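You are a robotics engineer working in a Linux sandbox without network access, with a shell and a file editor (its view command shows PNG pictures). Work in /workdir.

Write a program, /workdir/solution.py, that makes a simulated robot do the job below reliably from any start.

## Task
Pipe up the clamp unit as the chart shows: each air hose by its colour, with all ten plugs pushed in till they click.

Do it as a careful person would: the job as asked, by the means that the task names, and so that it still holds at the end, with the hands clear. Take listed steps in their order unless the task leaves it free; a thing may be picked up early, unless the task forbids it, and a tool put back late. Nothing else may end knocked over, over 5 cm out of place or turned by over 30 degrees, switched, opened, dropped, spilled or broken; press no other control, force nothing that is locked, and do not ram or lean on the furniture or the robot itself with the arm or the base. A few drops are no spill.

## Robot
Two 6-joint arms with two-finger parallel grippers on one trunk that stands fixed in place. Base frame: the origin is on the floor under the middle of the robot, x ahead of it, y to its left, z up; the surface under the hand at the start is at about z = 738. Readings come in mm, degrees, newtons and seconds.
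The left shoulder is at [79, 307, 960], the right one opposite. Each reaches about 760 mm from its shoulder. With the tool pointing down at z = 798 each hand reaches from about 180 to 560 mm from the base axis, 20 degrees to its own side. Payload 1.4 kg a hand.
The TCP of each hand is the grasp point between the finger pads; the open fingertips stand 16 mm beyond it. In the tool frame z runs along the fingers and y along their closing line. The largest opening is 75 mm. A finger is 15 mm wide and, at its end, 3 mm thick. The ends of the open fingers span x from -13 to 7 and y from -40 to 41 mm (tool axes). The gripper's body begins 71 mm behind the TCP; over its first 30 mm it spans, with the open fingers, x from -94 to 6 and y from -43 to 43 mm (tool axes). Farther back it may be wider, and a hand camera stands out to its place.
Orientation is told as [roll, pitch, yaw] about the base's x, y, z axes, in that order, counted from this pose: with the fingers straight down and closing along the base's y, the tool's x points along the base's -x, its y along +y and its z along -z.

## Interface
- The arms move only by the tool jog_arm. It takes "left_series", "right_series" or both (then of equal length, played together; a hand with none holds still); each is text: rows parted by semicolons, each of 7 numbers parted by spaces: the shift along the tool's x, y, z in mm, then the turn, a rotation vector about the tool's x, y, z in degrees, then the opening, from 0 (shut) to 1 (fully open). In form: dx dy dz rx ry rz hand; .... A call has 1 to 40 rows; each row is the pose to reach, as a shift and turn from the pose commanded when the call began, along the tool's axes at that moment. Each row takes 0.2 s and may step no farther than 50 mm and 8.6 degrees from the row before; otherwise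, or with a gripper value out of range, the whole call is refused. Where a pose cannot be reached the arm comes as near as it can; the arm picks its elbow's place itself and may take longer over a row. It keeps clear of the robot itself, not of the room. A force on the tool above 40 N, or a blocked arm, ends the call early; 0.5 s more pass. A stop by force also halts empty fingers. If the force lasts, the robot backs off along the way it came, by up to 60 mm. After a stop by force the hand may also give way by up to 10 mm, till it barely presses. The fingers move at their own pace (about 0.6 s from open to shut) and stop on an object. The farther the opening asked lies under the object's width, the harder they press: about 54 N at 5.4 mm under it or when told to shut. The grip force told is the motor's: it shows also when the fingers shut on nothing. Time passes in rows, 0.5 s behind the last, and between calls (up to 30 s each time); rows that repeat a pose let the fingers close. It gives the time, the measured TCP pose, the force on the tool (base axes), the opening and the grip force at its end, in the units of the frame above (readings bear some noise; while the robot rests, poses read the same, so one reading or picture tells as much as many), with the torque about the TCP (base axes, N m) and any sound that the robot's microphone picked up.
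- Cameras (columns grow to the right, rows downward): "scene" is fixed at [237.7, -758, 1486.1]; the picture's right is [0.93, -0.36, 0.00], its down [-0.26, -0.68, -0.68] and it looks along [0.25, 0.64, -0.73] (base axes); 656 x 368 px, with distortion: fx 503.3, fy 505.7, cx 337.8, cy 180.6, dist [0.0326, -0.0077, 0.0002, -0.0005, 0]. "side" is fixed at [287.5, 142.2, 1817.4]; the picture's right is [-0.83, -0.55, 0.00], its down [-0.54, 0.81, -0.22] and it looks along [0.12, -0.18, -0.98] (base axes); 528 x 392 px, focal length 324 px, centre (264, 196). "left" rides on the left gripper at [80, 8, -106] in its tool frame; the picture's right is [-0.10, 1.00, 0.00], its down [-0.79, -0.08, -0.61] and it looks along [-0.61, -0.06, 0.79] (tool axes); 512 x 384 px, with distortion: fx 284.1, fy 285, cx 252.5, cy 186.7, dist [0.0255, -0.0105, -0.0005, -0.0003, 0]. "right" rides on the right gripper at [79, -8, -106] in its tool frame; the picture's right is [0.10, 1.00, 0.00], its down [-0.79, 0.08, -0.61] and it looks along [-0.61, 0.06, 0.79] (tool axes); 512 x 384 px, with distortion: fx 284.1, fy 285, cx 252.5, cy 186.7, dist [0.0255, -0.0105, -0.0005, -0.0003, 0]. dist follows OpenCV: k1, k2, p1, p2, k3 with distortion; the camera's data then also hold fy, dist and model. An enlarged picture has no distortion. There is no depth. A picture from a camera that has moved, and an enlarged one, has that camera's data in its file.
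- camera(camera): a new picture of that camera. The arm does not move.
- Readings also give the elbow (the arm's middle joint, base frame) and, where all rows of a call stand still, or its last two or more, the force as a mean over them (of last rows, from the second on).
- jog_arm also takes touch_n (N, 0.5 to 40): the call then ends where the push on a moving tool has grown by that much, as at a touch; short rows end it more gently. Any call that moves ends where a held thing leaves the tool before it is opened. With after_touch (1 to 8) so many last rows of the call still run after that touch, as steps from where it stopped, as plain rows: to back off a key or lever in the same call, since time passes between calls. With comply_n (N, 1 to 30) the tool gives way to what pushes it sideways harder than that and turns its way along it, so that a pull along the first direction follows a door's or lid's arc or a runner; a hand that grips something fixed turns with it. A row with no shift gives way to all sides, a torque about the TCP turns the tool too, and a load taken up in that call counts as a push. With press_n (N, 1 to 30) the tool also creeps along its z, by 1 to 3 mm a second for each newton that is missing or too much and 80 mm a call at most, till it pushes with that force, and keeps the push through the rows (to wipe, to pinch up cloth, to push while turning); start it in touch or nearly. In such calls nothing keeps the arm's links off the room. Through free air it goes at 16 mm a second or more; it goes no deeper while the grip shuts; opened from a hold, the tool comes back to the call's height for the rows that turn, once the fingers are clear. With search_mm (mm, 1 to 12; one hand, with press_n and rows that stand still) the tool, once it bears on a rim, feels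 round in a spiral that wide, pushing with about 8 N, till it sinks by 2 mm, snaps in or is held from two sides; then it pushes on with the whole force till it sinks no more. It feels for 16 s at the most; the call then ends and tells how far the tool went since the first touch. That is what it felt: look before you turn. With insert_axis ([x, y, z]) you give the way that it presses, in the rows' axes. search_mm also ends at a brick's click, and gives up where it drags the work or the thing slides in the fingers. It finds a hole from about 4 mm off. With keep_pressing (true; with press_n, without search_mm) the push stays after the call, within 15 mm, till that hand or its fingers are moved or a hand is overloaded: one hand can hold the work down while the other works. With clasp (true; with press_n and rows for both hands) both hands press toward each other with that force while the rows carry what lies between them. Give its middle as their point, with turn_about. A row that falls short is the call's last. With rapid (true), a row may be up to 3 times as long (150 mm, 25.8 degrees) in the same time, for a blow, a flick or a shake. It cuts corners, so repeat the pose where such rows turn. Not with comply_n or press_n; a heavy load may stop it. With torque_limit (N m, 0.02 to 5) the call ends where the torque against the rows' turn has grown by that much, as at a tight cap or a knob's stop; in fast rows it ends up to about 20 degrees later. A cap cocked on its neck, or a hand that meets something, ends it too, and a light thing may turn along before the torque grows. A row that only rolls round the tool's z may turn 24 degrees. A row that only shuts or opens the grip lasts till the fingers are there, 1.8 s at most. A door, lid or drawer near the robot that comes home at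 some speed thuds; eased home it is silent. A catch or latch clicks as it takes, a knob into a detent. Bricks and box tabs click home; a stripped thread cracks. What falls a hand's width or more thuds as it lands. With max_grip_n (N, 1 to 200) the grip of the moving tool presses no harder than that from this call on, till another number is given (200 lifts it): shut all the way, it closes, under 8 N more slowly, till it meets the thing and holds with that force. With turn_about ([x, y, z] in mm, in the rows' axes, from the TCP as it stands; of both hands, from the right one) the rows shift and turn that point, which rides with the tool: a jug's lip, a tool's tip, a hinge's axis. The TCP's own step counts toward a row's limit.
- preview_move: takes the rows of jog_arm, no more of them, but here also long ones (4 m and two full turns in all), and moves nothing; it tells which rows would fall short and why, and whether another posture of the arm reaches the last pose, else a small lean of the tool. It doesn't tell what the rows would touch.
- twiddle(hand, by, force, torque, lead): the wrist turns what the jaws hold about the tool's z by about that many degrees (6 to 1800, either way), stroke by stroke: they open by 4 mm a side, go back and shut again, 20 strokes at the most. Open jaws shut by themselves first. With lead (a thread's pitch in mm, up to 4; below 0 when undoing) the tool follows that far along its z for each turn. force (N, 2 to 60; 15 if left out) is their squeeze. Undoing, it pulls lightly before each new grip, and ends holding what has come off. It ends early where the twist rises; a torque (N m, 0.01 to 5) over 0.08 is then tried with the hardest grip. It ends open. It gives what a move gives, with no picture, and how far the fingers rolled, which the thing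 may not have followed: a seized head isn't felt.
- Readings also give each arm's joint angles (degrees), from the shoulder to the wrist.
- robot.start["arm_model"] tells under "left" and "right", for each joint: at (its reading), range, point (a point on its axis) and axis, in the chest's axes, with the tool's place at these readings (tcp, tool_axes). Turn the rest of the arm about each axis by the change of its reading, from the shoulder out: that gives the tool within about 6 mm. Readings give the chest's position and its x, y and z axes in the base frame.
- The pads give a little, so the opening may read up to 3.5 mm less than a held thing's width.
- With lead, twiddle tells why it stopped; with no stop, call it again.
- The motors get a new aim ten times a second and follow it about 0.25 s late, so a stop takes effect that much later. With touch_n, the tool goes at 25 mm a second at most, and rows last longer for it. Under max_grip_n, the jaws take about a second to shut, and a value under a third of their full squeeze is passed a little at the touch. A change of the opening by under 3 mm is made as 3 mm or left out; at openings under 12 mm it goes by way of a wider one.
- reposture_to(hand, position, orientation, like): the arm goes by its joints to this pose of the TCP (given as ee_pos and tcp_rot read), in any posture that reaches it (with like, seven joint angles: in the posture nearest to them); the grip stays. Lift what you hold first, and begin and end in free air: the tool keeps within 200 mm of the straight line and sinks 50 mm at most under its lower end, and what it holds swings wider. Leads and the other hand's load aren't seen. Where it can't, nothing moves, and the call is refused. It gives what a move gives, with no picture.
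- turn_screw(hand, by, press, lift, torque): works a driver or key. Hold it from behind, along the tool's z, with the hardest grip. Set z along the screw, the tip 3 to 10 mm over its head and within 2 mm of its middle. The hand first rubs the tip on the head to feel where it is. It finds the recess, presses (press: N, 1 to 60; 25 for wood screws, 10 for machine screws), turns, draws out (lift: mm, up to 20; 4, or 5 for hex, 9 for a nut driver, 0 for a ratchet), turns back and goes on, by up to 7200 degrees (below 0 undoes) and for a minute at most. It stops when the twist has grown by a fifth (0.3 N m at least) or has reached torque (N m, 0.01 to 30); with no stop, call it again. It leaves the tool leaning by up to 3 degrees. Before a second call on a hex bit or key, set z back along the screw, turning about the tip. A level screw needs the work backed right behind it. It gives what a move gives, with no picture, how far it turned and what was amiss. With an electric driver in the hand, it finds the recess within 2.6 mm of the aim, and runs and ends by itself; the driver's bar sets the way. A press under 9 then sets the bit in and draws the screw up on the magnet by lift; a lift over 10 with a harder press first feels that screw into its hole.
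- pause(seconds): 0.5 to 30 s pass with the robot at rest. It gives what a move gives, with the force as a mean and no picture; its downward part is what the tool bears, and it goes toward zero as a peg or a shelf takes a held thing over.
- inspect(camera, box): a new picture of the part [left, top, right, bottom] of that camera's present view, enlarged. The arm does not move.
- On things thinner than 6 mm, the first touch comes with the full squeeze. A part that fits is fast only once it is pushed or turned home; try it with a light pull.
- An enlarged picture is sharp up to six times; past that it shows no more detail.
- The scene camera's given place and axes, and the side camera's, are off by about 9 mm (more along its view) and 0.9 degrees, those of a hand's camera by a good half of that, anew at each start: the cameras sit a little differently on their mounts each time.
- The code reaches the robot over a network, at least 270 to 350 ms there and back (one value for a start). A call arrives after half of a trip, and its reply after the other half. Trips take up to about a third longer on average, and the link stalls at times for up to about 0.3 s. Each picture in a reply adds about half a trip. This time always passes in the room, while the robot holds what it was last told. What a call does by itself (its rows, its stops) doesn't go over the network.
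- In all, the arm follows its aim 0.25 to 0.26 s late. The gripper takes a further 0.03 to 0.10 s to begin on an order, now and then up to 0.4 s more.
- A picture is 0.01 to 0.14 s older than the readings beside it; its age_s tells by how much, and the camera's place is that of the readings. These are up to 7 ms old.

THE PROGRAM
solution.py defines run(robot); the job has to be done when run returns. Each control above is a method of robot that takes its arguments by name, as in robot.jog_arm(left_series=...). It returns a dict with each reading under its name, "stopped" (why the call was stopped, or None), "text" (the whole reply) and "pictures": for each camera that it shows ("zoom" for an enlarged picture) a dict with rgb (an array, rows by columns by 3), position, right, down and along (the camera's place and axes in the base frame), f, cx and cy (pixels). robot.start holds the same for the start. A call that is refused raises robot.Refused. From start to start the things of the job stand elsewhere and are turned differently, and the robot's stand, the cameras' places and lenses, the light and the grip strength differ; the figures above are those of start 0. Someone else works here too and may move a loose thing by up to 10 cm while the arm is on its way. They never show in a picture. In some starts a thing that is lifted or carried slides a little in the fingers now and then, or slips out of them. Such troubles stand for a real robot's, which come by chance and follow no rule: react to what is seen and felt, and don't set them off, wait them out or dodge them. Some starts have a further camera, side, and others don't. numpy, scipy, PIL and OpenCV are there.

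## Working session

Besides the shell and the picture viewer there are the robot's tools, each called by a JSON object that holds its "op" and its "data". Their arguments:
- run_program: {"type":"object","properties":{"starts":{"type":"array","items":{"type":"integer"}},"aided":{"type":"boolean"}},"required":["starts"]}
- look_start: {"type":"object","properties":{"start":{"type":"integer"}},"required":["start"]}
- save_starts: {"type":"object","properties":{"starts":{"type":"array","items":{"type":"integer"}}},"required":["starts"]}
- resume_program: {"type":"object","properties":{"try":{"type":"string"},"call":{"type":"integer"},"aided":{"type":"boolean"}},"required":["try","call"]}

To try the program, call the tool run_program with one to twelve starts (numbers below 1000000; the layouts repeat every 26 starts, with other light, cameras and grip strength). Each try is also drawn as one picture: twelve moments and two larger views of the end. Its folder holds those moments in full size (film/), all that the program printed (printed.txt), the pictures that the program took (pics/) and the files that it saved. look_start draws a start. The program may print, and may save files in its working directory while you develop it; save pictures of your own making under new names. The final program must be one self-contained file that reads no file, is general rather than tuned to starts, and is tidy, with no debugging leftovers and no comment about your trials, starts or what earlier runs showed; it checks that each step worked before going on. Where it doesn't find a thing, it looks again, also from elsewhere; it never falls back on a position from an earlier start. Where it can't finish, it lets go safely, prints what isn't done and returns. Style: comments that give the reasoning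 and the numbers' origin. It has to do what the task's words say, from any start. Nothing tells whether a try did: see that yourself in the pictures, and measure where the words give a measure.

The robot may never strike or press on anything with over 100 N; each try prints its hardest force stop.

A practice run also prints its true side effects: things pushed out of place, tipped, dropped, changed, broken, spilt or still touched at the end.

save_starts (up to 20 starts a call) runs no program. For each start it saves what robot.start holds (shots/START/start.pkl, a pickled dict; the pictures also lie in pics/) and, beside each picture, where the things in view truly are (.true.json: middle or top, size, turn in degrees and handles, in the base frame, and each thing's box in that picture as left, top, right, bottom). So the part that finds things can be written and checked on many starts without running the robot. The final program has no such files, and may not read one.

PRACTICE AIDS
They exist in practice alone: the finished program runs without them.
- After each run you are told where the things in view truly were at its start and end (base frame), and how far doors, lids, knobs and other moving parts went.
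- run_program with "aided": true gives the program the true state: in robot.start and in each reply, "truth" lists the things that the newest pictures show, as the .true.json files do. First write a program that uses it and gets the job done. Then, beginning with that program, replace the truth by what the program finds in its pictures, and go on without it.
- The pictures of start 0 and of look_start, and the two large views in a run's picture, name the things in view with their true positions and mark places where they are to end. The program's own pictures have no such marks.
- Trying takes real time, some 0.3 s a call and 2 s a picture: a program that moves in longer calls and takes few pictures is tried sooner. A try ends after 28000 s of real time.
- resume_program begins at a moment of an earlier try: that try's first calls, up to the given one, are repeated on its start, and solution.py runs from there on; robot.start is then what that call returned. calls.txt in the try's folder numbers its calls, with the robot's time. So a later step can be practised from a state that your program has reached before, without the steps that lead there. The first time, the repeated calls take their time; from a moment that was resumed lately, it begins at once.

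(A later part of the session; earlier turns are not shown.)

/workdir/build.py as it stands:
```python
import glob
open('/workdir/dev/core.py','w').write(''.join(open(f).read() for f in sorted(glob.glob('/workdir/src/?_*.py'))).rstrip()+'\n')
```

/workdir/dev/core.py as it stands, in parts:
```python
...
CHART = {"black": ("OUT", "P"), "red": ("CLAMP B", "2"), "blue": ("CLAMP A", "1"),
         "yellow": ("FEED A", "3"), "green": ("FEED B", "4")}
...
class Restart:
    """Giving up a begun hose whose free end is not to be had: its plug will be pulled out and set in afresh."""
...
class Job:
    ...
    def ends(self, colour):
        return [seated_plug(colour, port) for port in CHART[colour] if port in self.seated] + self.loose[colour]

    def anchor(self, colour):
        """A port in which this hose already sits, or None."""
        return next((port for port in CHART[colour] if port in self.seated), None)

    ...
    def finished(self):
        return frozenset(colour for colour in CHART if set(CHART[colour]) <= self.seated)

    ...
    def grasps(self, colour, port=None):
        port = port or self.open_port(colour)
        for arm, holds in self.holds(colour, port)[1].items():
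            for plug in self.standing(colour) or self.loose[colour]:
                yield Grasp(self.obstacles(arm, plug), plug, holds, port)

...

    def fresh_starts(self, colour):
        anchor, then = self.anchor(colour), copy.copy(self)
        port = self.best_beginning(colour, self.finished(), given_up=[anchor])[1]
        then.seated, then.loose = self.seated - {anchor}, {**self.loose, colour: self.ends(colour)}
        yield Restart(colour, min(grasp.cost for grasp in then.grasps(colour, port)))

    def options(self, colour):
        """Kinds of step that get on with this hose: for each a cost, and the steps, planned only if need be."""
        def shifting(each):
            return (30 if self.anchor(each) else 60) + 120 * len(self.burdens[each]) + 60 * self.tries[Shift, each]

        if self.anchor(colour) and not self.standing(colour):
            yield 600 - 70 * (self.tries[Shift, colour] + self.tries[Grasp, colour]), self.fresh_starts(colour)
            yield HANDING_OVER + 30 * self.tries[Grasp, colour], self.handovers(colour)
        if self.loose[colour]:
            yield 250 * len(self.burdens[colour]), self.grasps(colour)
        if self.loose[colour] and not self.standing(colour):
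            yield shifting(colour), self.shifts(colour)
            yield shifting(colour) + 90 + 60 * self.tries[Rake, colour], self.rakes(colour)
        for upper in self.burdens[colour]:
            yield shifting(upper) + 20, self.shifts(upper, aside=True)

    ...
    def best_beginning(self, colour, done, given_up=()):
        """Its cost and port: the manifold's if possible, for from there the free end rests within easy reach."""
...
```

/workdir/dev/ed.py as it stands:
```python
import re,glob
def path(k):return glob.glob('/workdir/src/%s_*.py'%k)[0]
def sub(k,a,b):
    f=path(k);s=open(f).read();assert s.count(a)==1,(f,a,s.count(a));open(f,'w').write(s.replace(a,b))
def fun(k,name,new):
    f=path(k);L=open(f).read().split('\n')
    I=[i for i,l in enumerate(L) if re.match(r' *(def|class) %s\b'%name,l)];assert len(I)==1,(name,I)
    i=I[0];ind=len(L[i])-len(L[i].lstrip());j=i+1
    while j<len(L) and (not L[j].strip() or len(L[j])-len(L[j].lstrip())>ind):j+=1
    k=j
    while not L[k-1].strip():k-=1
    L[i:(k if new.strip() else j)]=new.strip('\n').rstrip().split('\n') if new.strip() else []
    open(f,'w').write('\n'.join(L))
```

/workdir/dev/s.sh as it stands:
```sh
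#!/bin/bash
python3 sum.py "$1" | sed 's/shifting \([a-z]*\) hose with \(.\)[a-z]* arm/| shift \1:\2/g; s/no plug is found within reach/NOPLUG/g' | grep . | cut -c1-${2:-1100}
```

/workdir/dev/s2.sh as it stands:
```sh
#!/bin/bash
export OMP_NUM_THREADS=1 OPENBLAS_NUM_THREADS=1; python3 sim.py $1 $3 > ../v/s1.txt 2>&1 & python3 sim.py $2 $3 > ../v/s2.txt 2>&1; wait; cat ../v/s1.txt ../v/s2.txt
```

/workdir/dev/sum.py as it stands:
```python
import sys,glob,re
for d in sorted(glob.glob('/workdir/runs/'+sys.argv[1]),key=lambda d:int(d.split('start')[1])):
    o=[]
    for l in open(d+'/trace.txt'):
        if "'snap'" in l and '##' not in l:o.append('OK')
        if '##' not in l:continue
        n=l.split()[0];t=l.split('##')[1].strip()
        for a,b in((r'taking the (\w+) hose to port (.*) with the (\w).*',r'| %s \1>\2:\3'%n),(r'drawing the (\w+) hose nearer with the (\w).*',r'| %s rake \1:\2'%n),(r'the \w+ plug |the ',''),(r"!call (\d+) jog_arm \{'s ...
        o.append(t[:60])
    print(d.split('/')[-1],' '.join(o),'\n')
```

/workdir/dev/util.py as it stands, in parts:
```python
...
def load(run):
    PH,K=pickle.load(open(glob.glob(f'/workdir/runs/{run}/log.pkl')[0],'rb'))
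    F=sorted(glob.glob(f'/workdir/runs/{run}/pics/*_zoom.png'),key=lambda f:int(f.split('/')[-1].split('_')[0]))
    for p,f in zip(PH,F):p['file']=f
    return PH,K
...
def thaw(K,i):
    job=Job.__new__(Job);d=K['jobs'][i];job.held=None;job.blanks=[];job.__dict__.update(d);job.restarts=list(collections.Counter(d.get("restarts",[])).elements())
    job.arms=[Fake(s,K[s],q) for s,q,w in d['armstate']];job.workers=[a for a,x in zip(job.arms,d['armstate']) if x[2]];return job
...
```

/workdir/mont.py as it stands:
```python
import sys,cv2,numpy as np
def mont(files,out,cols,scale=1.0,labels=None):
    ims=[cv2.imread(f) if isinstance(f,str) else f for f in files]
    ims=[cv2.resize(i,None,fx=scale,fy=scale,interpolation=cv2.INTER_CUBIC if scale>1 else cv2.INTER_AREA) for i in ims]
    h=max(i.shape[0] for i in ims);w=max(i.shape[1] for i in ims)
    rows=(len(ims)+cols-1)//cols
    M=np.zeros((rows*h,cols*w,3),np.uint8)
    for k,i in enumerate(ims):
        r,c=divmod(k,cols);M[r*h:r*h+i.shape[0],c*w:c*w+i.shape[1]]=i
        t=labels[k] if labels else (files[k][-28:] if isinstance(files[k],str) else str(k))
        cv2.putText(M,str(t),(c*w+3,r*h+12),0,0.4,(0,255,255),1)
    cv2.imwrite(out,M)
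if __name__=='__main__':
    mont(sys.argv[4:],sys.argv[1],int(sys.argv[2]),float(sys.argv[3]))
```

View /workdir/v/a.png

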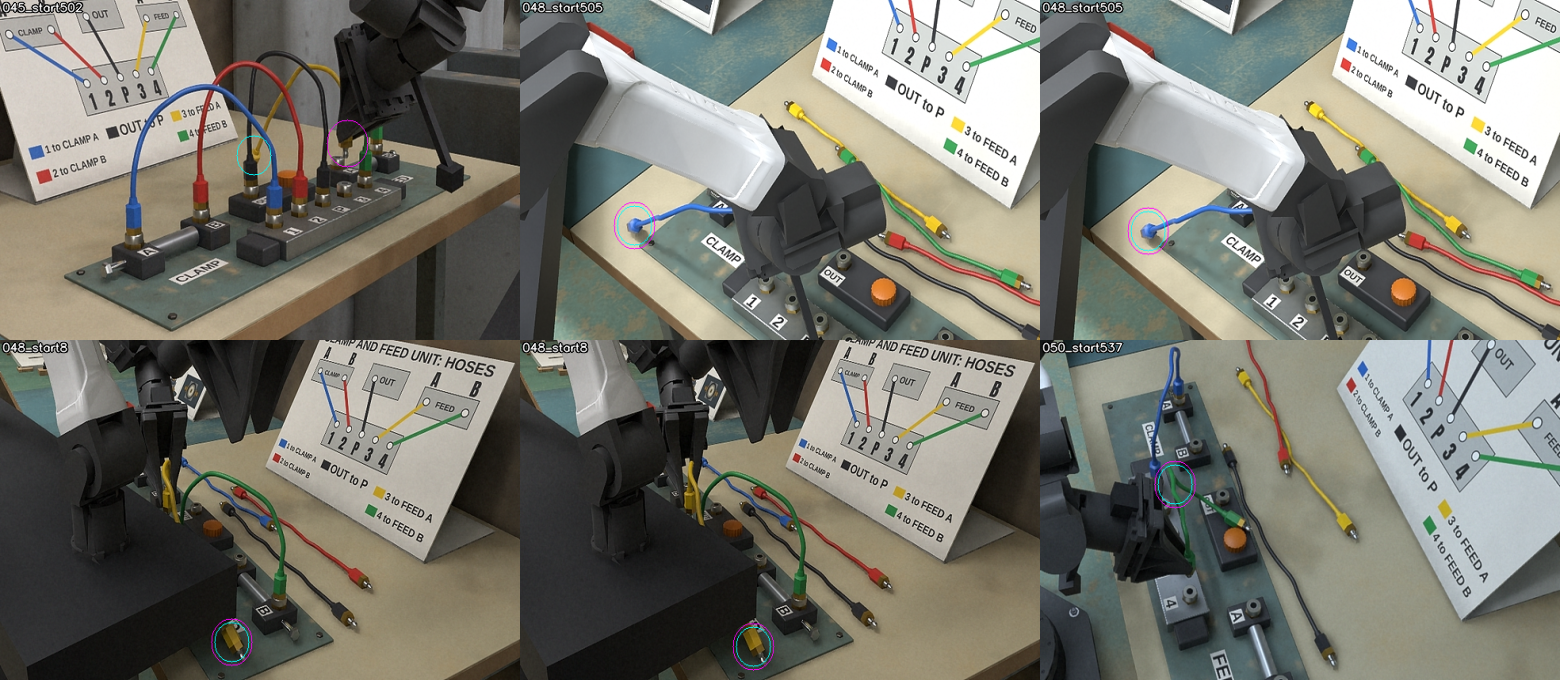

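```bash
cd /workdir/dev; cat > t_r.py <<'EOF'
from util import *
for a in sys.argv[1:]:
    run,n=a.split(':');K=load('%s_start%s'%(run[:3],run[3:]))[1];i=min(range(len(K['jobs'])),key=lambda i:abs(K['jobs'][i]['n']-int(n)));j=thaw(K,i);t=time.time()
    c=[c for c in CHART if j.anchor(c) and c not in j.finished()][0]
    print(a,c,dict(j.tries),[(int(cost),[(type(s).__name__[:3],getattr(s,'port',''),hasattr(s,'arm') and s.arm.side[0],round(min(s.cost,9999))) for s in steps]) for cost,steps in j.options(c)],'%.0fs'%(time.time()-t))
EOF
export OMP_NUM_THREADS=1; python3 t_r.py 0508:447 0508:405 050613:335 050505:541 050505:493 > ../v/r1.txt 2>&1 & python3 t_r.py 050505:650 050537:523 050537:436 050574:713 050511:493 > ../v/r2.txt 2>&1; wait; cat ../v/r1.txt ../v/r2.txt | sed "s/<class 'core.//g"
```

```text
0508:447 green {(Shift'>, 'green'): 3, (Grasp'>, 'green'): 2} [(250, [('Res', '', False, 9999)]), (210, [('Gra', 'FEED A', 'l', 9999), ('Gra', 'FEED A', 'r', 36)]), (0, [('Gra', '4', 'l', 9999), ('Gra', '4', 'r', 9999)]), (210, [('Shi', '', 'l', 9999), ('Shi', '', 'r', 9999), ('Shi', '', 'l', 9999), ('Shi', '', 'r', 50)]), (300, [])] 7s
0508:405 green {(Shift'>, 'green'): 2, (Grasp'>, 'green'): 2} [(320, [('Res', '', False, 9999)]), (210, [('Gra', 'FEED A', 'l', 9999), ('Gra', 'FEED A', 'r', 35)]), (0, [('Gra', '4', 'l', 9999), ('Gra', '4', 'r', 9999)]), (150, [('Shi', '', 'l', 9999), ('Shi', '', 'r', 9999), ('Shi', '', 'l', 9999), ('Shi', '', 'r', 50)]), (240, [])] 7s
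050613:335 blue {(Shift'>, 'blue'): 3, (Grasp'>, 'blue'): 1} [(320, [('Res', '', False, 143)]), (180, [('Gra', 'CLAMP B', 'l', 4809), ('Gra', 'CLAMP B', 'r', 20), ('Gra', 'OUT', 'l', 219), ('Gra', 'OUT', 'r', 17)]), (0, [('Gra', 'CLAMP A', 'l', 9317), ('Gra', 'CLAMP A', 'r', 547)]), (210, [('Shi', '', 'l', 9999), ('Shi', '', 'r', 20)]), (300, [])] 8s
050505:541 yellow {(Grasp'>, 'yellow'): 1} [(0, [('Gra', 'FEED A', 'l', 9999), ('Gra', 'FEED A', 'r', 275)])] 1s
050505:493 yellow {} [(600, [('Res', '', False, 86)]), (150, [('Gra', 'OUT', 'l', 258), ('Gra', 'OUT', 'r', 636)]), (0, [('Gra', 'FEED A', 'l', 9999), ('Gra', 'FEED A', 'r', 2441)]), (30, [('Shi', '', 'l', 256), ('Shi', '', 'r', 9999)]), (120, [])] 8s
050505:650 yellow {(Grasp'>, 'yellow'): 4} [(320, [('Res', '', False, 87)]), (270, [('Gra', 'OUT', 'l', 9999), ('Gra', 'OUT', 'r', 9999)]), (0, [('Gra', 'FEED A', 'l', 9999), ('Gra', 'FEED A', 'r', 9999)]), (30, [('Shi', '', 'l', 9999), ('Shi', '', 'r', 9999), ('Shi', '', 'l', 9999), ('Shi', '', 'r', 9999)]), (120, [])] 8s
050537:523 green {(Grasp'>, 'green'): 3, (Shift'>, 'green'): 2} [(250, [('Res', '', False, 35)]), (240, [('Gra', 'FEED A', 'l', 9999), ('Gra', 'FEED A', 'r', 9999)]), (0, [('Gra', 'FEED B', 'l', 9999), ('Gra', 'FEED B', 'r', 9999)]), (150, [('Shi', '', 'l', 198), ('Shi', '', 'r', 9849)]), (240, [])] 10s
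050537:436 green {(Grasp'>, 'green'): 2} [(460, [('Res', '', False, 26)]), (210, [('Gra', 'FEED A', 'l', 78), ('Gra', 'FEED A', 'r', 935)]), (0, [('Gra', 'FEED B', 'l', 9999), ('Gra', 'FEED B', 'r', 469)]), (30, [('Shi', '', 'l', 219), ('Shi', '', 'r', 9999)]), (120, [])] 11s
050574:713 green {(Grasp'>, 'green'): 2} [(460, [('Res', '', False, 62)]), (210, [('Gra', 'FEED A', 'l', 44), ('Gra', 'FEED A', 'r', 9999)]), (0, [('Gra', 'FEED B', 'l', 9999), ('Gra', 'FEED B', 'r', 9999)]), (30, [('Shi', '', 'l', 212), ('Shi', '', 'r', 1063)]), (120, [])] 9s
050511:493 green {(Shift'>, 'green'): 1, (Grasp'>, 'green'): 1} [(0, [('Gra', 'FEED B', 'l', 9999), ('Gra', 'FEED B', 'r', 10)])] 0s
```

```bash
cd /workdir/dev; cat > e.py <<'EOF'
from ed import *
fun('h','fresh_starts','''
    def fresh_starts(self, colour):
        anchor, then = self.anchor(colour), copy.copy(self)
        cost, port = self.best_beginning(colour, self.finished(), given_up=[anchor])
        then.seated, then.loose = self.seated - {anchor}, {**self.loose, colour: self.ends(colour)}
        yield Restart(colour, min(cost, 450) + min(grasp.cost for grasp in then.grasps(colour, port)))
''')
sub('h','yield 600 - 70 *','yield 420 - 70 *')
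sub('h','HANDING_OVER + 30 * self','HANDING_OVER + 10 * self')
EOF
python3 e.py; cd ..; python3 build.py; cd dev; awk 'length>120{print FILENAME": "FNR": "$0}' ../src/*.py; export OMP_NUM_THREADS=1; python3 t_r.py 050537:523 | cut -c1-300; (time timeout 550 ./s2.sh 50505 50614) 2>&1 | tail -6
```

```text
050537:523 green {(<class 'core.Grasp'>, 'green'): 3, (<class 'core.Shift'>, 'green'): 2} [(70, [('Res', '', False, 484)]), (180, [('Gra', 'FEED A', 'l', 9999), ('Gra', 'FEED A', 'r', 9999)]), (0, [('Gra', 'FEED B', 'l', 9999), ('Gra', 'FEED B', 'r', 9999)]), (150, [('Shi', '', 'l', 198), ('Shi', ''
50505 n=10 [805 694 660 659 851] 137+151s | blu>1:l 29 s156 @59 | blu>CA:l 3 s28 | yel Shift:l 91 | yel>FA:r 57 s-142 @69 | yel>3:r 4 s102 | gre Shift:l 96 | gre>FB:r 57 s-160 @46 | gre>4:r 10 s-164 | red Rake:l 40 | red Shift:r 79 | red>2:l 4 s164 @28 | red>CB:l 3 s22 | bla Shift:r 60 | bla>P:l 32 s152 @35 | bla>OT:l 3 s40
50614 n=10 [180 180 174 245 174] 94+146s | blu>1:l 10 s-156 @27 | blu>CA:l 5 s78 | red>2:l 33 s-168 @13 | red>CB:l 45 s54 | bla>P:r 32 s170 @38 | bla>OT:l 6 s50 | gre Rake:r 13 | gre>4:r 42 s130 @-27 | gre>FB:r 8 s-128 | yel>3:l 43 s174 @2 | yel>FA:l 10 s56

real	4m48.370s
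user	8m6.013s
sys	0m19.392s
```

{"op": "run_program", "data": {"starts": [537,574,505,8,580,320,615,616,617,618,619,620]}}

```text
start 537: the program ran to its end; ended at 1666 s after 846 calls; force stops 0; side effects: none; picture: runs/051_start537/film.png
truly, at the start (base frame, mm): black air hose middle [660.0, 36.0, 752.0]; black hose plug middle [564.0, 171.0, 755.0], turned 27.0 degrees; black hose plug middle [757.0, -99.0, 755.0], turned 22.0 degrees; blue air hose middle [627.0, 125.0, 752.0]; blue hose plug middle [531.0, 260.0, 755.0], turned 84.0 degrees; blue hose plug middle [723.0, -11.0, 755.0], turned 51.0 degrees; red air hose middle [675.0, 95.0, 753.0]; red hose plug middle [554.0, 209.0, 755.0], turned -41.0 degrees; red hose plug middle [785.0, -28.0, 755.0], turned 51.0 degrees; yellow air hose middle [609.0, 219.0, 752.0]; yellow hose plug middle [493.0, 338.0, 755.0], turned 41.0 degrees; yellow hose plug middle [725.0, 100.0, 755.0], turned 39.0 degrees; green air hose middle [752.0, 151.0, 752.0]; green hose plug middle [659.0, 288.0, 755.0], turned 25.0 degrees; green hose plug middle [845.0, 13.0, 755.0], turned 21.0 degrees; bronze element middle [261.0, 464.0, 768.0], turned -54.0 degrees
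truly, at the end (base frame, mm): black air hose middle [521.0, 36.0, 883.0]; black hose plug middle [493.0, -4.0, 792.0], turned 28.0 degrees; black hose plug middle [542.0, 75.0, 792.0], turned 49.0 degrees; blue air hose middle [428.0, 151.0, 877.0]; blue hose plug middle [438.0, 70.0, 792.0], turned 53.0 degrees; blue hose plug middle [414.0, 229.0, 792.0], turned 82.0 degrees; red air hose middle [473.0, 91.0, 882.0]; red hose plug middle [466.0, 33.0, 792.0], turned 28.0 degrees; red hose plug middle [474.0, 149.0, 792.0], turned 74.0 degrees; yellow air hose middle [579.0, -54.0, 881.0]; yellow hose plug middle [520.0, -42.0, 792.0], turned 25.0 degrees; yellow hose plug middle [633.0, -69.0, 792.0], turned 43.0 degrees; green air hose middle [626.0, -117.0, 876.0]; green hose plug middle [548.0, -79.0, 793.0], turned 19.0 degrees; green hose plug middle [692.0, -150.0, 792.0], turned 35.0 degrees; bronze element middle [261.0, 464.0, 768.0], turned -54.0 degrees
seated 10 sim 1628 cpu 489 real 3489 pics 443

start 574: the program ran to its end; ended at 1655 s after 837 calls; force stops 0; side effects: none; picture: runs/051_start574/film.png
truly, at the start (base frame, mm): black air hose middle [647.0, 60.0, 749.0]; black hose plug middle [538.0, 186.0, 752.0], turned 31.0 degrees; black hose plug middle [755.0, -65.0, 752.0], turned 28.0 degrees; blue air hose middle [588.0, 235.0, 749.0]; blue hose plug middle [496.0, 373.0, 752.0], turned 32.0 degrees; blue hose plug middle [672.0, 92.0, 752.0], turned 29.0 degrees; red air hose middle [645.0, 156.0, 752.0]; red hose plug middle [507.0, 248.0, 752.0], turned -28.0 degrees; red hose plug middle [765.0, 42.0, 752.0], turned 37.0 degrees; yellow air hose middle [666.0, 205.0, 749.0]; yellow hose plug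 middle [553.0, 327.0, 752.0], turned 37.0 degrees; yellow hose plug middle [778.0, 83.0, 752.0], turned 34.0 degrees; green air hose middle [775.0, 164.0, 749.0]; green hose plug middle [650.0, 273.0, 752.0], turned 39.0 degrees; green hose plug middle [899.0, 54.0, 752.0], turned 35.0 degrees; bronze element middle [218.0, 462.0, 765.0], turned -49.0 degrees
truly, at the end (base frame, mm): black air hose middle [511.0, 60.0, 880.0]; black hose plug middle [489.0, 15.0, 789.0], turned 40.0 degrees; black hose plug middle [531.0, 98.0, 789.0], turned 14.0 degrees; blue air hose middle [418.0, 163.0, 873.0]; blue hose plug middle [428.0, 84.0, 789.0], turned 2.0 degrees; blue hose plug middle [391.0, 241.0, 789.0], turned 59.0 degrees; red air hose middle [463.0, 108.0, 879.0]; red hose plug middle [458.0, 49.0, 789.0], turned 42.0 degrees; red hose plug middle [457.0, 165.0, 789.0], turned 52.0 degrees; yellow air hose middle [578.0, -26.0, 879.0]; yellow hose plug middle [519.0, -20.0, 789.0], turned 35.0 degrees; yellow hose plug middle [634.0, -38.0, 789.0], turned 26.0 degrees; green air hose middle [628.0, -84.0, 874.0]; green hose plug middle [550.0, -55.0, 790.0], turned 24.0 degrees; green hose plug middle [700.0, -113.0, 789.0], turned 28.0 degrees; bronze element middle [218.0, 462.0, 765.0], turned -49.0 degrees
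seated 10 sim 1620 cpu 492 real 3512 pics 427

start 505: the program ran to its end; ended at 2312 s after 1140 calls; force stops 0; side effects: none; picture: runs/051_start505/film.png
truly, at the start (base frame, mm): black air hose middle [632.0, -88.0, 748.0]; black hose plug middle [524.0, 38.0, 751.0], turned 31.0 degrees; black hose plug middle [741.0, -214.0, 751.0], turned 27.0 degrees; blue air hose middle [562.0, 50.0, 748.0]; blue hose plug middle [466.0, 185.0, 751.0], turned 50.0 degrees; blue hose plug middle [658.0, -86.0, 751.0], turned 49.0 degrees; red air hose middle [734.0, -124.0, 748.0]; red hose plug middle [626.0, 2.0, 751.0], turned 45.0 degrees; red hose plug middle [842.0, -251.0, 751.0], turned 32.0 degrees; yellow air hose middle [573.0, 107.0, 755.0]; yellow hose plug middle [483.0, 246.0, 751.0], turned -68.0 degrees; yellow hose plug middle [642.0, -43.0, 757.0], turned -69.0 degrees; green air hose middle [668.0, 23.0, 748.0]; green hose plug middle [538.0, 127.0, 751.0], turned 75.0 degrees; green hose plug middle [797.0, -81.0, 751.0], turned 54.0 degrees; scrap tray middle [176.0, 464.0, 758.0], turned -51.0 degrees
truly, at the end (base frame, mm): black air hose middle [504.0, -108.0, 879.0]; black hose plug middle [476.0, -148.0, 788.0], turned -166.0 degrees; black hose plug middle [522.0, -66.0, 788.0], turned -168.0 degrees; blue air hose middle [413.0, 7.0, 871.0]; blue hose plug middle [419.0, -76.0, 788.0], turned -17.0 degrees; blue hose plug middle [388.0, 82.0, 788.0], turned -178.0 degrees; red air hose middle [453.0, -54.0, 877.0]; red hose plug middle [448.0, -112.0, 788.0], turned 23.0 degrees; red hose plug middle [450.0, 4.0, 788.0], turned 46.0 degrees; yellow air hose middle [559.0, -193.0, 876.0]; yellow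 hose plug middle [620.0, -207.0, 788.0], turned -68.0 degrees; yellow hose plug middle [505.0, -184.0, 788.0], turned -32.0 degrees; green air hose middle [615.0, -247.0, 871.0]; green hose plug middle [682.0, -284.0, 788.0], turned 26.0 degrees; green hose plug middle [534.0, -220.0, 788.0], turned -147.0 degrees; bronze element middle [223.0, 309.0, 764.0], turned -51.0 degrees
seated 10 sim 2280 cpu 592 real 4306 pics 609

start 8: the program ran to its end; ended at 1981 s after 922 calls; force stops 0; side effects: none; picture: runs/051_start8/film.png
truly, at the start (base frame, mm): black air hose middle [358.0, -309.0, 746.0]; black hose plug middle [392.0, -147.0, 749.0], turned -21.0 degrees; black hose plug middle [325.0, -472.0, 749.0], turned -25.0 degrees; blue air hose middle [432.0, -82.0, 746.0]; blue hose plug middle [453.0, 83.0, 749.0], turned -16.0 degrees; blue hose plug middle [411.0, -246.0, 749.0], turned -17.0 degrees; red air hose middle [429.0, -279.0, 746.0]; red hose plug middle [452.0, -115.0, 749.0], turned -18.0 degrees; red hose plug middle [405.0, -443.0, 749.0], turned -19.0 degrees; yellow air hose middle [500.0, -139.0, 746.0]; yellow hose plug middle [528.0, 25.0, 749.0], turned -16.0 degrees; yellow hose plug middle [471.0, -302.0, 749.0], turned -19.0 degrees; green air hose middle [466.0, -209.0, 746.0]; green hose plug middle [491.0, -45.0, 749.0], turned -18.0 degrees; green hose plug middle [441.0, -373.0, 749.0], turned -22.0 degrees; bronze element middle [408.0, 311.0, 762.0], turned -101.0 degrees
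truly, at the end (base frame, mm): black air hose middle [258.0, -181.0, 874.0]; black hose plug middle [221.0, -176.0, 786.0], turned -154.0 degrees; black hose plug middle [313.0, -160.0, 787.0], turned -29.0 degrees; blue air hose middle [293.0, -29.0, 871.0]; blue hose plug middle [238.0, -86.0, 787.0], turned -93.0 degrees; blue hose plug middle [340.0, 39.0, 786.0], turned -74.0 degrees; red air hose middle [277.0, -95.0, 875.0]; red hose plug middle [321.0, -59.0, 787.0], turned -171.0 degrees; red hose plug middle [230.0, -132.0, 786.0], turned -67.0 degrees; yellow air hose middle [231.0, -263.0, 873.0]; yellow hose plug middle [212.0, -222.0, 786.0], turned -124.0 degrees; yellow hose plug middle [268.0, -324.0, 786.0], turned -119.0 degrees; green air hose middle [315.0, -502.0, 828.0]; green hose plug middle [249.0, -422.0, 786.0], turned -91.0 degrees; green hose plug middle [423.0, -593.0, 755.0], turned -1.0 degrees; bronze element middle [408.0, 311.0, 762.0], turned -101.0 degrees
seated 9 sim 1959 cpu 550 real 3988 pics 489

start 580: the program ran to its end; ended at 2400 s after 1311 calls; force stops 0; side effects: none; picture: runs/051_start580/film.png
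truly, at the start (base frame, mm): black air hose middle [358.0, -309.0, 740.0]; black hose plug middle [392.0, -147.0, 743.0], turned -21.0 degrees; black hose plug middle [325.0, -472.0, 743.0], turned -25.0 degrees; blue air hose middle [432.0, -82.0, 740.0]; blue hose plug middle [453.0, 83.0, 743.0], turned -16.0 degrees; blue hose plug middle [411.0, -246.0, 743.0], turned -17.0 degrees; red air hose middle [429.0, -279.0, 740.0]; red hose plug middle [452.0, -115.0, 743.0], turned -18.0 degrees; red hose plug middle [405.0, -443.0, 743.0], turned -19.0 degrees; yellow air hose middle [500.0, -139.0, 740.0]; yellow hose plug middle [528.0, 25.0, 743.0], turned -16.0 degrees; yellow hose plug middle [471.0, -302.0, 743.0], turned -19.0 degrees; green air hose middle [466.0, -209.0, 740.0]; green hose plug middle [491.0, -45.0, 743.0], turned -18.0 degrees; green hose plug middle [441.0, -373.0, 743.0], turned -22.0 degrees; bronze element middle [408.0, 311.0, 756.0], turned -101.0 degrees
truly, at the end (base frame, mm): black air hose middle [264.0, -178.0, 870.0]; black hose plug middle [220.0, -177.0, 781.0], turned -102.0 degrees; black hose plug middle [313.0, -159.0, 780.0], turned 24.0 degrees; blue air hose middle [297.0, -29.0, 863.0]; blue hose plug middle [239.0, -86.0, 780.0], turned -69.0 degrees; blue hose plug middle [340.0, 39.0, 780.0], turned 157.0 degrees; red air hose middle [275.0, -79.0, 861.0]; red hose plug middle [321.0, -59.0, 781.0], turned -162.0 degrees; red hose plug middle [230.0, -132.0, 780.0], turned -68.0 degrees; yellow air hose middle [239.0, -271.0, 870.0]; yellow hose plug middle [212.0, -222.0, 780.0], turned -134.0 degrees; yellow hose plug middle [268.0, -324.0, 781.0], turned -118.0 degrees; green air hose middle [216.0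, -515.0, 793.0]; green hose plug middle [249.0, -422.0, 780.0], turned -123.0 degrees; green hose plug middle [185.0, -610.0, 674.0], turned -97.0 degrees; bronze element middle [408.0, 311.0, 756.0], turned -101.0 degrees
^^^^^^^^^^^^^^^^^^^^^^^^^^^^^^^^^^^^^
KeyboardInterrupt: time is up
seated 9 sim 2400 cpu 633 real 4501 pics 768

start 320: the program ran to its end; ended at 2170 s after 1065 calls; force stops 0; side effects: none; picture: runs/051_start320/film.png
truly, at the start (base frame, mm): black air hose middle [358.0, -309.0, 741.0]; black hose plug middle [392.0, -147.0, 745.0], turned -21.0 degrees; black hose plug middle [325.0, -472.0, 745.0], turned -25.0 degrees; blue air hose middle [432.0, -82.0, 741.0]; blue hose plug middle [453.0, 83.0, 745.0], turned -16.0 degrees; blue hose plug middle [411.0, -246.0, 745.0], turned -17.0 degrees; red air hose middle [429.0, -279.0, 741.0]; red hose plug middle [452.0, -115.0, 745.0], turned -18.0 degrees; red hose plug middle [405.0, -443.0, 745.0], turned -19.0 degrees; yellow air hose middle [500.0, -139.0, 741.0]; yellow hose plug middle [528.0, 25.0, 745.0], turned -16.0 degrees; yellow hose plug middle [471.0, -302.0, 745.0], turned -19.0 degrees; green air hose middle [466.0, -209.0, 741.0]; green hose plug middle [491.0, -45.0, 745.0], turned -18.0 degrees; green hose plug middle [441.0, -373.0, 745.0], turned -22.0 degrees; bronze element middle [408.0, 311.0, 758.0], turned -101.0 degrees
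truly, at the end (base frame, mm): black air hose middle [263.0, -180.0, 871.0]; black hose plug middle [221.0, -176.0, 782.0], turned -111.0 degrees; black hose plug middle [313.0, -159.0, 782.0], turned 18.0 degrees; blue air hose middle [296.0, -29.0, 865.0]; blue hose plug middle [239.0, -86.0, 782.0], turned -105.0 degrees; blue hose plug middle [340.0, 39.0, 782.0], turned 126.0 degrees; red air hose middle [277.0, -108.0, 869.0]; red hose plug middle [230.0, -132.0, 782.0], turned -102.0 degrees; red hose plug middle [321.0, -59.0, 782.0], turned 49.0 degrees; yellow air hose middle [237.0, -283.0, 870.0]; yellow hose plug middle [212.0, -222.0, 782.0], turned -139.0 degrees; yellow hose plug middle [268.0, -323.0, 782.0], turned 85.0 degrees; green air hose middle [216.0, -338.0, 863.0]; green hose plug middle [249.0, -421.0, 782.0], turned -114.0 degrees; green hose plug middle [203.0, -267.0, 782.0], turned 30.0 degrees; bronze element middle [408.0, 311.0, 758.0], turned -101.0 degrees
seated 10 sim 2139 cpu 514 real 4172 pics 557

start 615: the program ran to its end; ended at 1768 s after 802 calls; force stops 0; side effects: none; picture: runs/051_start615/film.png
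truly, at the start (base frame, mm): black air hose middle [596.0, -103.0, 748.0]; black hose plug middle [623.0, 61.0, 751.0], turned -18.0 degrees; black hose plug middle [569.0, -266.0, 751.0], turned -23.0 degrees; blue air hose middle [634.0, -17.0, 748.0]; blue hose plug middle [663.0, 147.0, 751.0], turned 39.0 degrees; blue hose plug middle [606.0, -180.0, 751.0], turned 6.0 degrees; red air hose middle [647.0, -72.0, 749.0]; red hose plug middle [642.0, 94.0, 752.0], turned -86.0 degrees; red hose plug middle [638.0, -237.0, 751.0], turned 6.0 degrees; yellow air hose middle [689.0, 63.0, 748.0]; yellow hose plug middle [690.0, 229.0, 751.0], turned -4.0 degrees; yellow hose plug middle [687.0, -103.0, 751.0], turned -6.0 degrees; green air hose middle [742.0, -87.0, 748.0]; green hose plug middle [773.0, 76.0, 751.0], turned -20.0 degrees; green hose plug middle [710.0, -249.0, 751.0], turned -24.0 degrees
truly, at the end (base frame, mm): black air hose middle [502.0, -12.0, 871.0]; black hose plug middle [540.0, 8.0, 789.0], turned -166.0 degrees; black hose plug middle [448.0, -13.0, 789.0], turned 164.0 degrees; blue air hose middle [519.0, 140.0, 871.0]; blue hose plug middle [558.0, 207.0, 788.0], turned -90.0 degrees; blue hose plug middle [463.0, 78.0, 789.0], turned 154.0 degrees; red air hose middle [507.0, 62.0, 876.0]; red hose plug middle [543.0, 109.0, 788.0], turned -103.0 degrees; red hose plug middle [455.0, 32.0, 789.0], turned 152.0 degrees; yellow air hose middle [478.0, -104.0, 877.0]; yellow hose plug middle [502.0, -158.0, 789.0], turned 124.0 degrees; yellow hose plug middle [441.0, -59.0, 789.0], turned 162.0 degrees; green air hose middle [461.0, -188.0, 871.0]; green hose plug middle [487.0, -257.0, 789.0], turned -119.0 degrees; green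 hose plug middle [434.0, -105.0, 789.0], turned 39.0 degrees
seated 10 sim 1731 cpu 528 real 3657 pics 398

start 616: the program ran to its end; ended at 1377 s after 676 calls; force stops 0; side effects: none; picture: runs/051_start616/film.png
truly, at the start (base frame, mm): black air hose middle [498.0, -435.0, 749.0]; black hose plug middle [583.0, -292.0, 752.0], turned -22.0 degrees; black hose plug middle [402.0, -570.0, 752.0], turned -33.0 degrees; blue air hose middle [583.0, -352.0, 749.0]; blue hose plug middle [671.0, -211.0, 752.0], turned -34.0 degrees; blue hose plug middle [492.0, -491.0, 752.0], turned -31.0 degrees; red air hose middle [563.0, -424.0, 749.0]; red hose plug middle [667.0, -294.0, 752.0], turned -49.0 degrees; red hose plug middle [459.0, -553.0, 752.0], turned -50.0 degrees; yellow air hose middle [631.0, -420.0, 749.0]; yellow hose plug middle [739.0, -293.0, 752.0], turned -47.0 degrees; yellow hose plug middle [523.0, -545.0, 752.0], turned -50.0 degrees; green air hose middle [701.0, -385.0, 749.0]; green hose plug middle [794.0, -248.0, 752.0], turned -44.0 degrees; green hose plug middle [607.0, -522.0, 752.0], turned -47.0 degrees
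truly, at the end (base frame, mm): black air hose middle [446.0, -304.0, 880.0]; black hose plug middle [492.0, -311.0, 789.0], turned 177.0 degrees; black hose plug middle [401.0, -288.0, 789.0], turned 123.0 degrees; blue air hose middle [529.0, -181.0, 874.0]; blue hose plug middle [599.0, -142.0, 789.0], turned 147.0 degrees; blue hose plug middle [455.0, -214.0, 789.0], turned 129.0 degrees; red air hose middle [488.0, -240.0, 878.0]; red hose plug middle [541.0, -223.0, 789.0], turned 118.0 degrees; red hose plug middle [428.0, -251.0, 789.0], turned 168.0 degrees; yellow air hose middle [384.0, -392.0, 877.0]; yellow hose plug middle [383.0, -442.0, 789.0], turned 83.0 degrees; yellow hose plug middle [374.0, -325.0, 789.0], turned 149.0 degrees; green air hose middle [337.0, -443.0, 874.0]; green hose plug middle [324.0, -522.0, 789.0], turned 132.0 degrees; green hose plug middle [347.0, -363.0, 789.0], turned 124.0 degrees
seated 10 sim 1345 cpu 271 real 2758 pics 328

start 617: the program ran to its end; ended at 1704 s after 867 calls; force stops 0; side effects: none; picture: runs/051_start617/film.png
truly, at the start (base frame, mm): black air hose middle [389.0, 6.0, 744.0]; black hose plug middle [368.0, 170.0, 747.0], turned -2.0 degrees; black hose plug middle [409.0, -159.0, 747.0], turned -6.0 degrees; blue air hose middle [401.0, 69.0, 744.0]; blue hose plug middle [378.0, 233.0, 747.0], turned -1.0 degrees; blue hose plug middle [424.0, -95.0, 747.0], turned -2.0 degrees; red air hose middle [452.0, -35.0, 744.0]; red hose plug middle [451.0, 131.0, 747.0], turned -9.0 degrees; red hose plug middle [452.0, -201.0, 747.0], turned -9.0 degrees; yellow air hose middle [483.0, 111.0, 744.0]; yellow hose plug middle [477.0, 276.0, 747.0], turned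 10.0 degrees; yellow hose plug middle [485.0, -55.0, 747.0], turned 2.0 degrees; green air hose middle [527.0, -26.0, 747.0]; green hose plug middle [521.0, 140.0, 747.0], turned -176.0 degrees; green hose plug middle [532.0, -192.0, 747.0], turned -3.0 degrees; hose chart middle [658.0, 99.0, 872.0], turned -81.0 degrees
truly, at the end (base frame, mm): black air hose middle [264.0, 50.0, 875.0]; black hose plug middle [308.0, 65.0, 784.0], turned -147.0 degrees; black hose plug middle [227.0, 17.0, 784.0], turned -70.0 degrees; blue air hose middle [237.0, 187.0, 868.0]; blue hose plug middle [266.0, 261.0, 784.0], turned -102.0 degrees; blue hose plug middle [214.0, 108.0, 784.0], turned -81.0 degrees; red air hose middle [248.0, 116.0, 874.0]; red hose plug middle [281.0, 163.0, 785.0], turned -92.0 degrees; red hose plug middle [220.0, 63.0, 784.0], turned -52.0 degrees; yellow air hose middle [277.0, -48.0, 869.0]; yellow hose plug middle [322.0, -105.0, 784.0], turned 132.0 degrees; yellow hose plug middle [234.0, -28.0, 784.0], turned -62.0 degrees; green air hose middle [295.0, -147.0, 866.0]; green hose plug middle [337.0, -204.0, 784.0], turned 69.0 degrees; green hose plug middle [241.0, -74.0, 785.0], turned -9.0 degrees
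seated 10 sim 1668 cpu 370 real 3640 pics 437

start 618: the program ran to its end; ended at 1745 s after 827 calls; force stops 0; side effects: none; picture: runs/051_start618/film.png
truly, at the start (base frame, mm): black air hose middle [614.0, -55.0, 751.0]; black hose plug middle [625.0, 111.0, 754.0], turned -13.0 degrees; black hose plug middle [603.0, -220.0, 754.0], turned -17.0 degrees; blue air hose middle [659.0, 38.0, 751.0]; blue hose plug middle [682.0, 202.0, 754.0], turned 6.0 degrees; blue hose plug middle [648.0, -127.0, 754.0], turned -6.0 degrees; red air hose middle [725.0, -74.0, 758.0]; red hose plug middle [777.0, 82.0, 755.0], turned -102.0 degrees; red hose plug middle [649.0, -222.0, 754.0], turned -120.0 degrees; yellow air hose middle [689.0, 36.0, 753.0]; yellow hose plug middle [622.0, 187.0, 754.0], turned -61.0 degrees; yellow hose plug middle [738.0, -122.0, 754.0], turned -172.0 degrees; green air hose middle [751.0, -166.0, 751.0]; green hose plug middle [739.0, 0.0, 754.0], turned 22.0 degrees; green hose plug middle [761.0, -331.0, 754.0], turned 6.0 degrees
truly, at the end (base frame, mm): black air hose middle [502.0, 8.0, 882.0]; black hose plug middle [542.0, 29.0, 791.0], turned -107.0 degrees; black hose plug middle [453.0, -1.0, 791.0], turned 141.0 degrees; blue air hose middle [506.0, 158.0, 875.0]; blue hose plug middle [458.0, 91.0, 791.0], turned -1.0 degrees; blue hose plug middle [540.0, 229.0, 791.0], turned 59.0 degrees; red air hose middle [501.0, 82.0, 880.0]; red hose plug middle [535.0, 130.0, 791.0], turned -154.0 degrees; red hose plug middle [455.0, 44.0, 792.0], turned 172.0 degrees; yellow air hose middle [487.0, -94.0, 881.0]; yellow hose plug middle [451.0, -47.0, 792.0], turned -49.0 degrees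; yellow hose plug middle [521.0, -140.0, 791.0], turned -46.0 degrees; green air hose middle [493.0, -163.0, 873.0]; green hose plug middle [516.0, -240.0, 791.0], turned 27.0 degrees; green hose plug middle [448.0, -93.0, 791.0], turned -112.0 degrees
seated 10 sim 1711 cpu 539 real 3669 pics 414

start 619: the program ran to its end; ended at 1623 s after 755 calls; force stops 0; side effects: none; picture: runs/051_start619/film.png
truly, at the start (base frame, mm): black air hose middle [607.0, -172.0, 749.0]; black hose plug middle [604.0, -6.0, 753.0], turned 11.0 degrees; black hose plug middle [612.0, -338.0, 753.0], turned 17.0 degrees; blue air hose middle [545.0, 184.0, 766.0]; blue hose plug middle [577.0, 345.0, 753.0], turned -6.0 degrees; blue hose plug middle [473.0, 38.0, 773.0], turned 147.0 degrees; red air hose middle [686.0, -163.0, 749.0]; red hose plug middle [682.0, 3.0, 753.0], turned 7.0 degrees; red hose plug middle [691.0, -329.0, 753.0], turned 17.0 degrees; yellow air hose middle [729.0, -113.0, 753.0]; yellow hose plug middle [776.0, 46.0, 753.0], turned -16.0 degrees; yellow hose plug middle [672.0, -269.0, 753.0], turned 161.0 degrees; green air hose middle [749.0, -121.0, 749.0]; green hose plug middle [748.0, 46.0, 753.0], turned -1.0 degrees; green hose plug middle [748.0, -287.0, 753.0], turned -1.0 degrees; bronze element middle [532.0, 420.0, 766.0], turned -89.0 degrees
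truly, at the end (base frame, mm): black air hose middle [502.0, -81.0, 881.0]; black hose plug middle [542.0, -60.0, 790.0], turned -142.0 degrees; black hose plug middle [455.0, -97.0, 790.0], turned 173.0 degrees; blue air hose middle [490.0, 67.0, 873.0]; blue hose plug middle [453.0, -5.0, 790.0], turned 131.0 degrees; blue hose plug middle [525.0, 140.0, 790.0], turned -89.0 degrees; red air hose middle [496.0, -9.0, 879.0]; red hose plug middle [528.0, 40.0, 790.0], turned -131.0 degrees; red hose plug middle [454.0, -51.0, 790.0], turned 157.0 degrees; yellow air hose middle [500.0, -178.0, 879.0]; yellow hose plug middle [534.0, -230.0, 790.0], turned 89.0 degrees; yellow hose plug middle [456.0, -142.0, 790.0], turned -161.0 degrees; green air hose middle [507.0, -255.0, 872.0]; green hose plug middle [536.0, -330.0, 790.0], turned 72.0 degrees; green hose plug middle [458.0, -189.0, 790.0], turned -132.0 degrees
seated 10 sim 1592 cpu 461 real 3360 pics 375

start 620: the program ran to its end; ended at 1195 s after 614 calls; force stops 0; side effects: none; picture: runs/051_start620/film.png
truly, at the start (base frame, mm): black air hose middle [496.0, -319.0, 741.0]; black hose plug middle [524.0, -155.0, 744.0], turned -19.0 degrees; black hose plug middle [467.0, -482.0, 744.0], turned -23.0 degrees; blue air hose middle [559.0, -149.0, 741.0]; blue hose plug middle [607.0, 10.0, 744.0], turned -26.0 degrees; blue hose plug middle [511.0, -308.0, 744.0], turned -27.0 degrees; red air hose middle [575.0, -333.0, 741.0]; red hose plug middle [599.0, -168.0, 744.0], turned 0.0 degrees; red hose plug middle [550.0, -497.0, 744.0], turned 5.0 degrees; yellow air hose middle [619.0, -216.0, 745.0]; yellow hose plug middle [673.0, -60.0, 744.0], turned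 -16.0 degrees; yellow hose plug middle [538.0, -360.0, 744.0], turned 149.0 degrees; green air hose middle [627.0, -339.0, 741.0]; green hose plug middle [667.0, -178.0, 744.0], turned -23.0 degrees; green hose plug middle [587.0, -500.0, 744.0], turned -27.0 degrees
truly, at the end (base frame, mm): black air hose middle [398.0, -181.0, 872.0]; black hose plug middle [444.0, -170.0, 781.0], turned -138.0 degrees; black hose plug middle [351.0, -184.0, 781.0], turned 132.0 degrees; blue air hose middle [431.0, -37.0, 865.0]; blue hose plug middle [478.0, 27.0, 781.0], turned -88.0 degrees; blue hose plug middle [373.0, -95.0, 781.0], turned 149.0 degrees; red air hose middle [411.0, -111.0, 870.0]; red hose plug middle [362.0, -139.0, 781.0], turned -43.0 degrees; red hose plug middle [455.0, -70.0, 781.0], turned -2.0 degrees; yellow air hose middle [371.0, -287.0, 870.0]; yellow hose plug middle [394.0, -333.0, 781.0], turned -166.0 degrees; yellow hose plug middle [341.0, -229.0, 781.0], turned 79.0 degrees; green air hose middle [357.0, -354.0, 865.0]; green hose plug middle [371.0, -430.0, 781.0], turned 62.0 degrees; green hose plug middle [330.0, -274.0, 781.0], turned 160.0 degrees
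seated 10 sim 1161 cpu 280 real 2515 pics 301
```

```bash
cd /workdir/dev; mkdir -p ../v/src051; cp ../src/*.py ../v/src051; ./s.sh '051_*' 1700
```

```text
051_start8 | 93 green>FB:r OK | shift green:r fingers do not hold green plug: they are 0.0 mm apart | 212 green>FA:r cannot be taken as it lies | 231 yellow>FA:r OK | 291 yellow>3:l something keeps from port 3 OK | 403 red>2:r OK | 464 red>CB:l OK | 509 blue>1:l OK | shift blue:r thud@597 | shift blue:r is not seen where it was | 686 blue>CA:r OK | shift black:r | 764 black>P:l no free way for left arm something keeps from port P OK | 848 black>OUT:r cannot be set in as it is held | 869 black>OUT:r OK NOPLUG NOPLUG NOPLUG NOPLUG NOPLUG NOPLUG not done: green into 4 
051_start320 | 88 green>FB:r OK | 186 green>FA:r | 234 green>4:l OK | 299 yellow>3:l OK | shift yellow:r | shift yellow:l fingers do not get round yellow plug | shift yellow:r | 451 yellow>FA:l OK | shift black:r | 555 black>P:l OK | shift black:r | 641 black>OUT:l fingers do not get round black plug | 669 black>OUT:l fingers do not get round black plug | shift black:r | 718 black>OUT:l something keeps from port OUT OK | shift red:r | 832 red>2:l OK | 895 red>CB:l OK | 945 blue>1:l OK | 998 blue>CA:l OK all ten plugs have clicked in 
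051_start505 | 130 blue>1:l OK | 191 blue>CA:l fingers do not hold blue plug: they are 4.2 mm apart | 259 blue>CA:l thud@278 fingers do not hold blue plug: they are 4.8 mm apart fingers do not hold blue plug: they are 4.8 mm apart | 306 blue>CA:r OK | shift yellow:l | 395 yellow>FA:r fingers do not hold yellow plug: they are 0.0 mm apart | 431 yellow>FA:r OK beginning yellow hose afresh | 514 yellow>FA:r pop@538 cannot be set in as it is held | 567 yellow>FA:r OK | shift yellow:l | 651 yellow>3:l OK | shift red:r | 752 red>2:l OK | 802 red>CB:l OK | shift green:l | 879 green>FB:r OK | 940 green>4:r OK | shift black:r | 1032 black>P:l OK | 1079 black>OUT:l OK all ten plugs have clicked in 
051_start537 | shift red:l thud@98 | shift blue:l | 155 blue>1:l OK | 209 blue>CA:l OK | 255 rake green:l | shift green:l | 310 green>4:l OK | 373 green>FA:l | 422 green>FB:r OK | shift red:l | 509 yellow>3:l OK | 563 yellow>FA:l OK | 613 red>2:l OK | 663 red>CB:l OK | shift black:l | 743 black>P:l OK | 790 black>OUT:l OK all ten plugs have clicked in 
051_start574 | shift black:l | 118 black>P:l OK | 173 black>OUT:l fingers do not get round black plug | 197 black>OUT:l OK | shift red:l | 280 blue>1:l OK | 339 blue>CA:l OK | 391 red>2:l OK | 446 red>CB:l OK | shift green:l | 526 green>4:l OK | 580 green>FA:l | 626 green>FB:r OK | shift yellow:l | 712 yellow>3:l OK | 762 yellow>FA:l OK all ten plugs have clicked in 
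051_start580 | 91 green>FB:r OK | shift green:r is not seen where it was | shift green:r is not seen where it was | 274 yellow>FA:r OK | 342 yellow>3:l something keeps from port 3 OK | 454 red>2:r OK | 524 red>CB:l OK | 584 blue>1:l STOP595(held thing left tool; ) blue hose does not come up | 618 blue>1:l did not click in port 1 OK | shift blue:r fingers do not hold blue plug: they are 0.0 mm apart | shift blue:r is not seen where it was | shift blue:r is not seen where it was | shift blue:r is not seen where it was | shift blue:r is not seen where it was beginning blue hose afresh | 863 blue>1:l pop@874 OK | shift blue:l | 981 blue>CA:l OK | shift black:r | 1077 black>P:l OK | 1153 black>OUT:r cannot be set in as it is held | shift black:r | 1215 black>OUT:l did not click in port OUT OK NOPLUG TIME UP 
051_start615 | 86 black>P:r OK | 148 black>OUT:l OK | shift red:r | 238 red>2:r OK | 292 red>CB:l OK | shift blue:r | 372 blue>1:r OK | 429 blue>CA:l OK | shift yellow:l | shift yellow:r | 543 yellow>3:r OK | 593 yellow>FA:r OK | 642 rake green:r | shift green:r | 685 green>4:r OK | 736 green>FB:r green hose holds hand back OK all ten plugs have clicked in 
051_start616 | 85 blue>1:r thud@99 OK | 145 blue>CA:r OK | 198 red>2:r OK | 254 red>CB:r OK | 310 black>P:r OK | 371 black>OUT:r OK | 413 yellow>3:r OK | 474 yellow>FA:r OK | shift green:r | 548 green>4:r OK | 597 green>FB:r STOP611(held thing left tool; ) right arm was stopped on its way | 620 green>FB:r OK all ten plugs have clicked in 
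051_start617 | 86 blue>1:r fingers do not get round blue plug | 123 blue>1:r OK | 193 blue>CA:l OK | 251 red>2:r OK did not click in port 2 pop@297 OK | shift red:r cannot be taken as it lies | shift red:l | 395 red>CB:l OK | 447 black>P:r OK | 502 black>OUT:l OK | 553 yellow>3:r OK | 640 yellow>FA:l OK | 750 green>4:r OK | 805 green>FB:r green hose holds hand back OK all ten plugs have clicked in 
051_start618 | shift black:r | 118 black>P:r OK | 176 black>OUT:l OK | shift red:r | 259 red>2:r OK | 341 red>CB:l cannot be set in as it is held | 367 red>CB:l OK | shift yellow:l | 446 yellow>3:r OK | 509 yellow>FA:r OK | shift blue:l | 590 blue>1:l OK | 648 blue>CA:l OK | 692 rake green:r | 704 green>4:r OK | 764 green>FB:r OK all ten plugs have clicked in 
051_start619 | 93 black>P:r OK | 151 black>OUT:l OK | shift yellow:r | 230 yellow>3:r OK | 293 yellow>FA:r OK | shift red:r | 386 red>2:r OK | 446 red>CB:l OK | 490 blue>1:l OK | 545 blue>CA:l OK | 594 rake green:r | shift green:r | 636 green>4:r OK | 689 green>FB:r OK all ten plugs have clicked in 
051_start620 | 84 yellow>3:r OK | 143 yellow>FA:r OK | 192 black>P:r OK | 246 black>OUT:l OK | 290 red>2:r OK | 355 red>CB:l OK | 401 green>4:r OK | 458 green>FB:r OK | 510 blue>1:r OK | 558 blue>CA:l OK all ten plugs have clicked in 
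```

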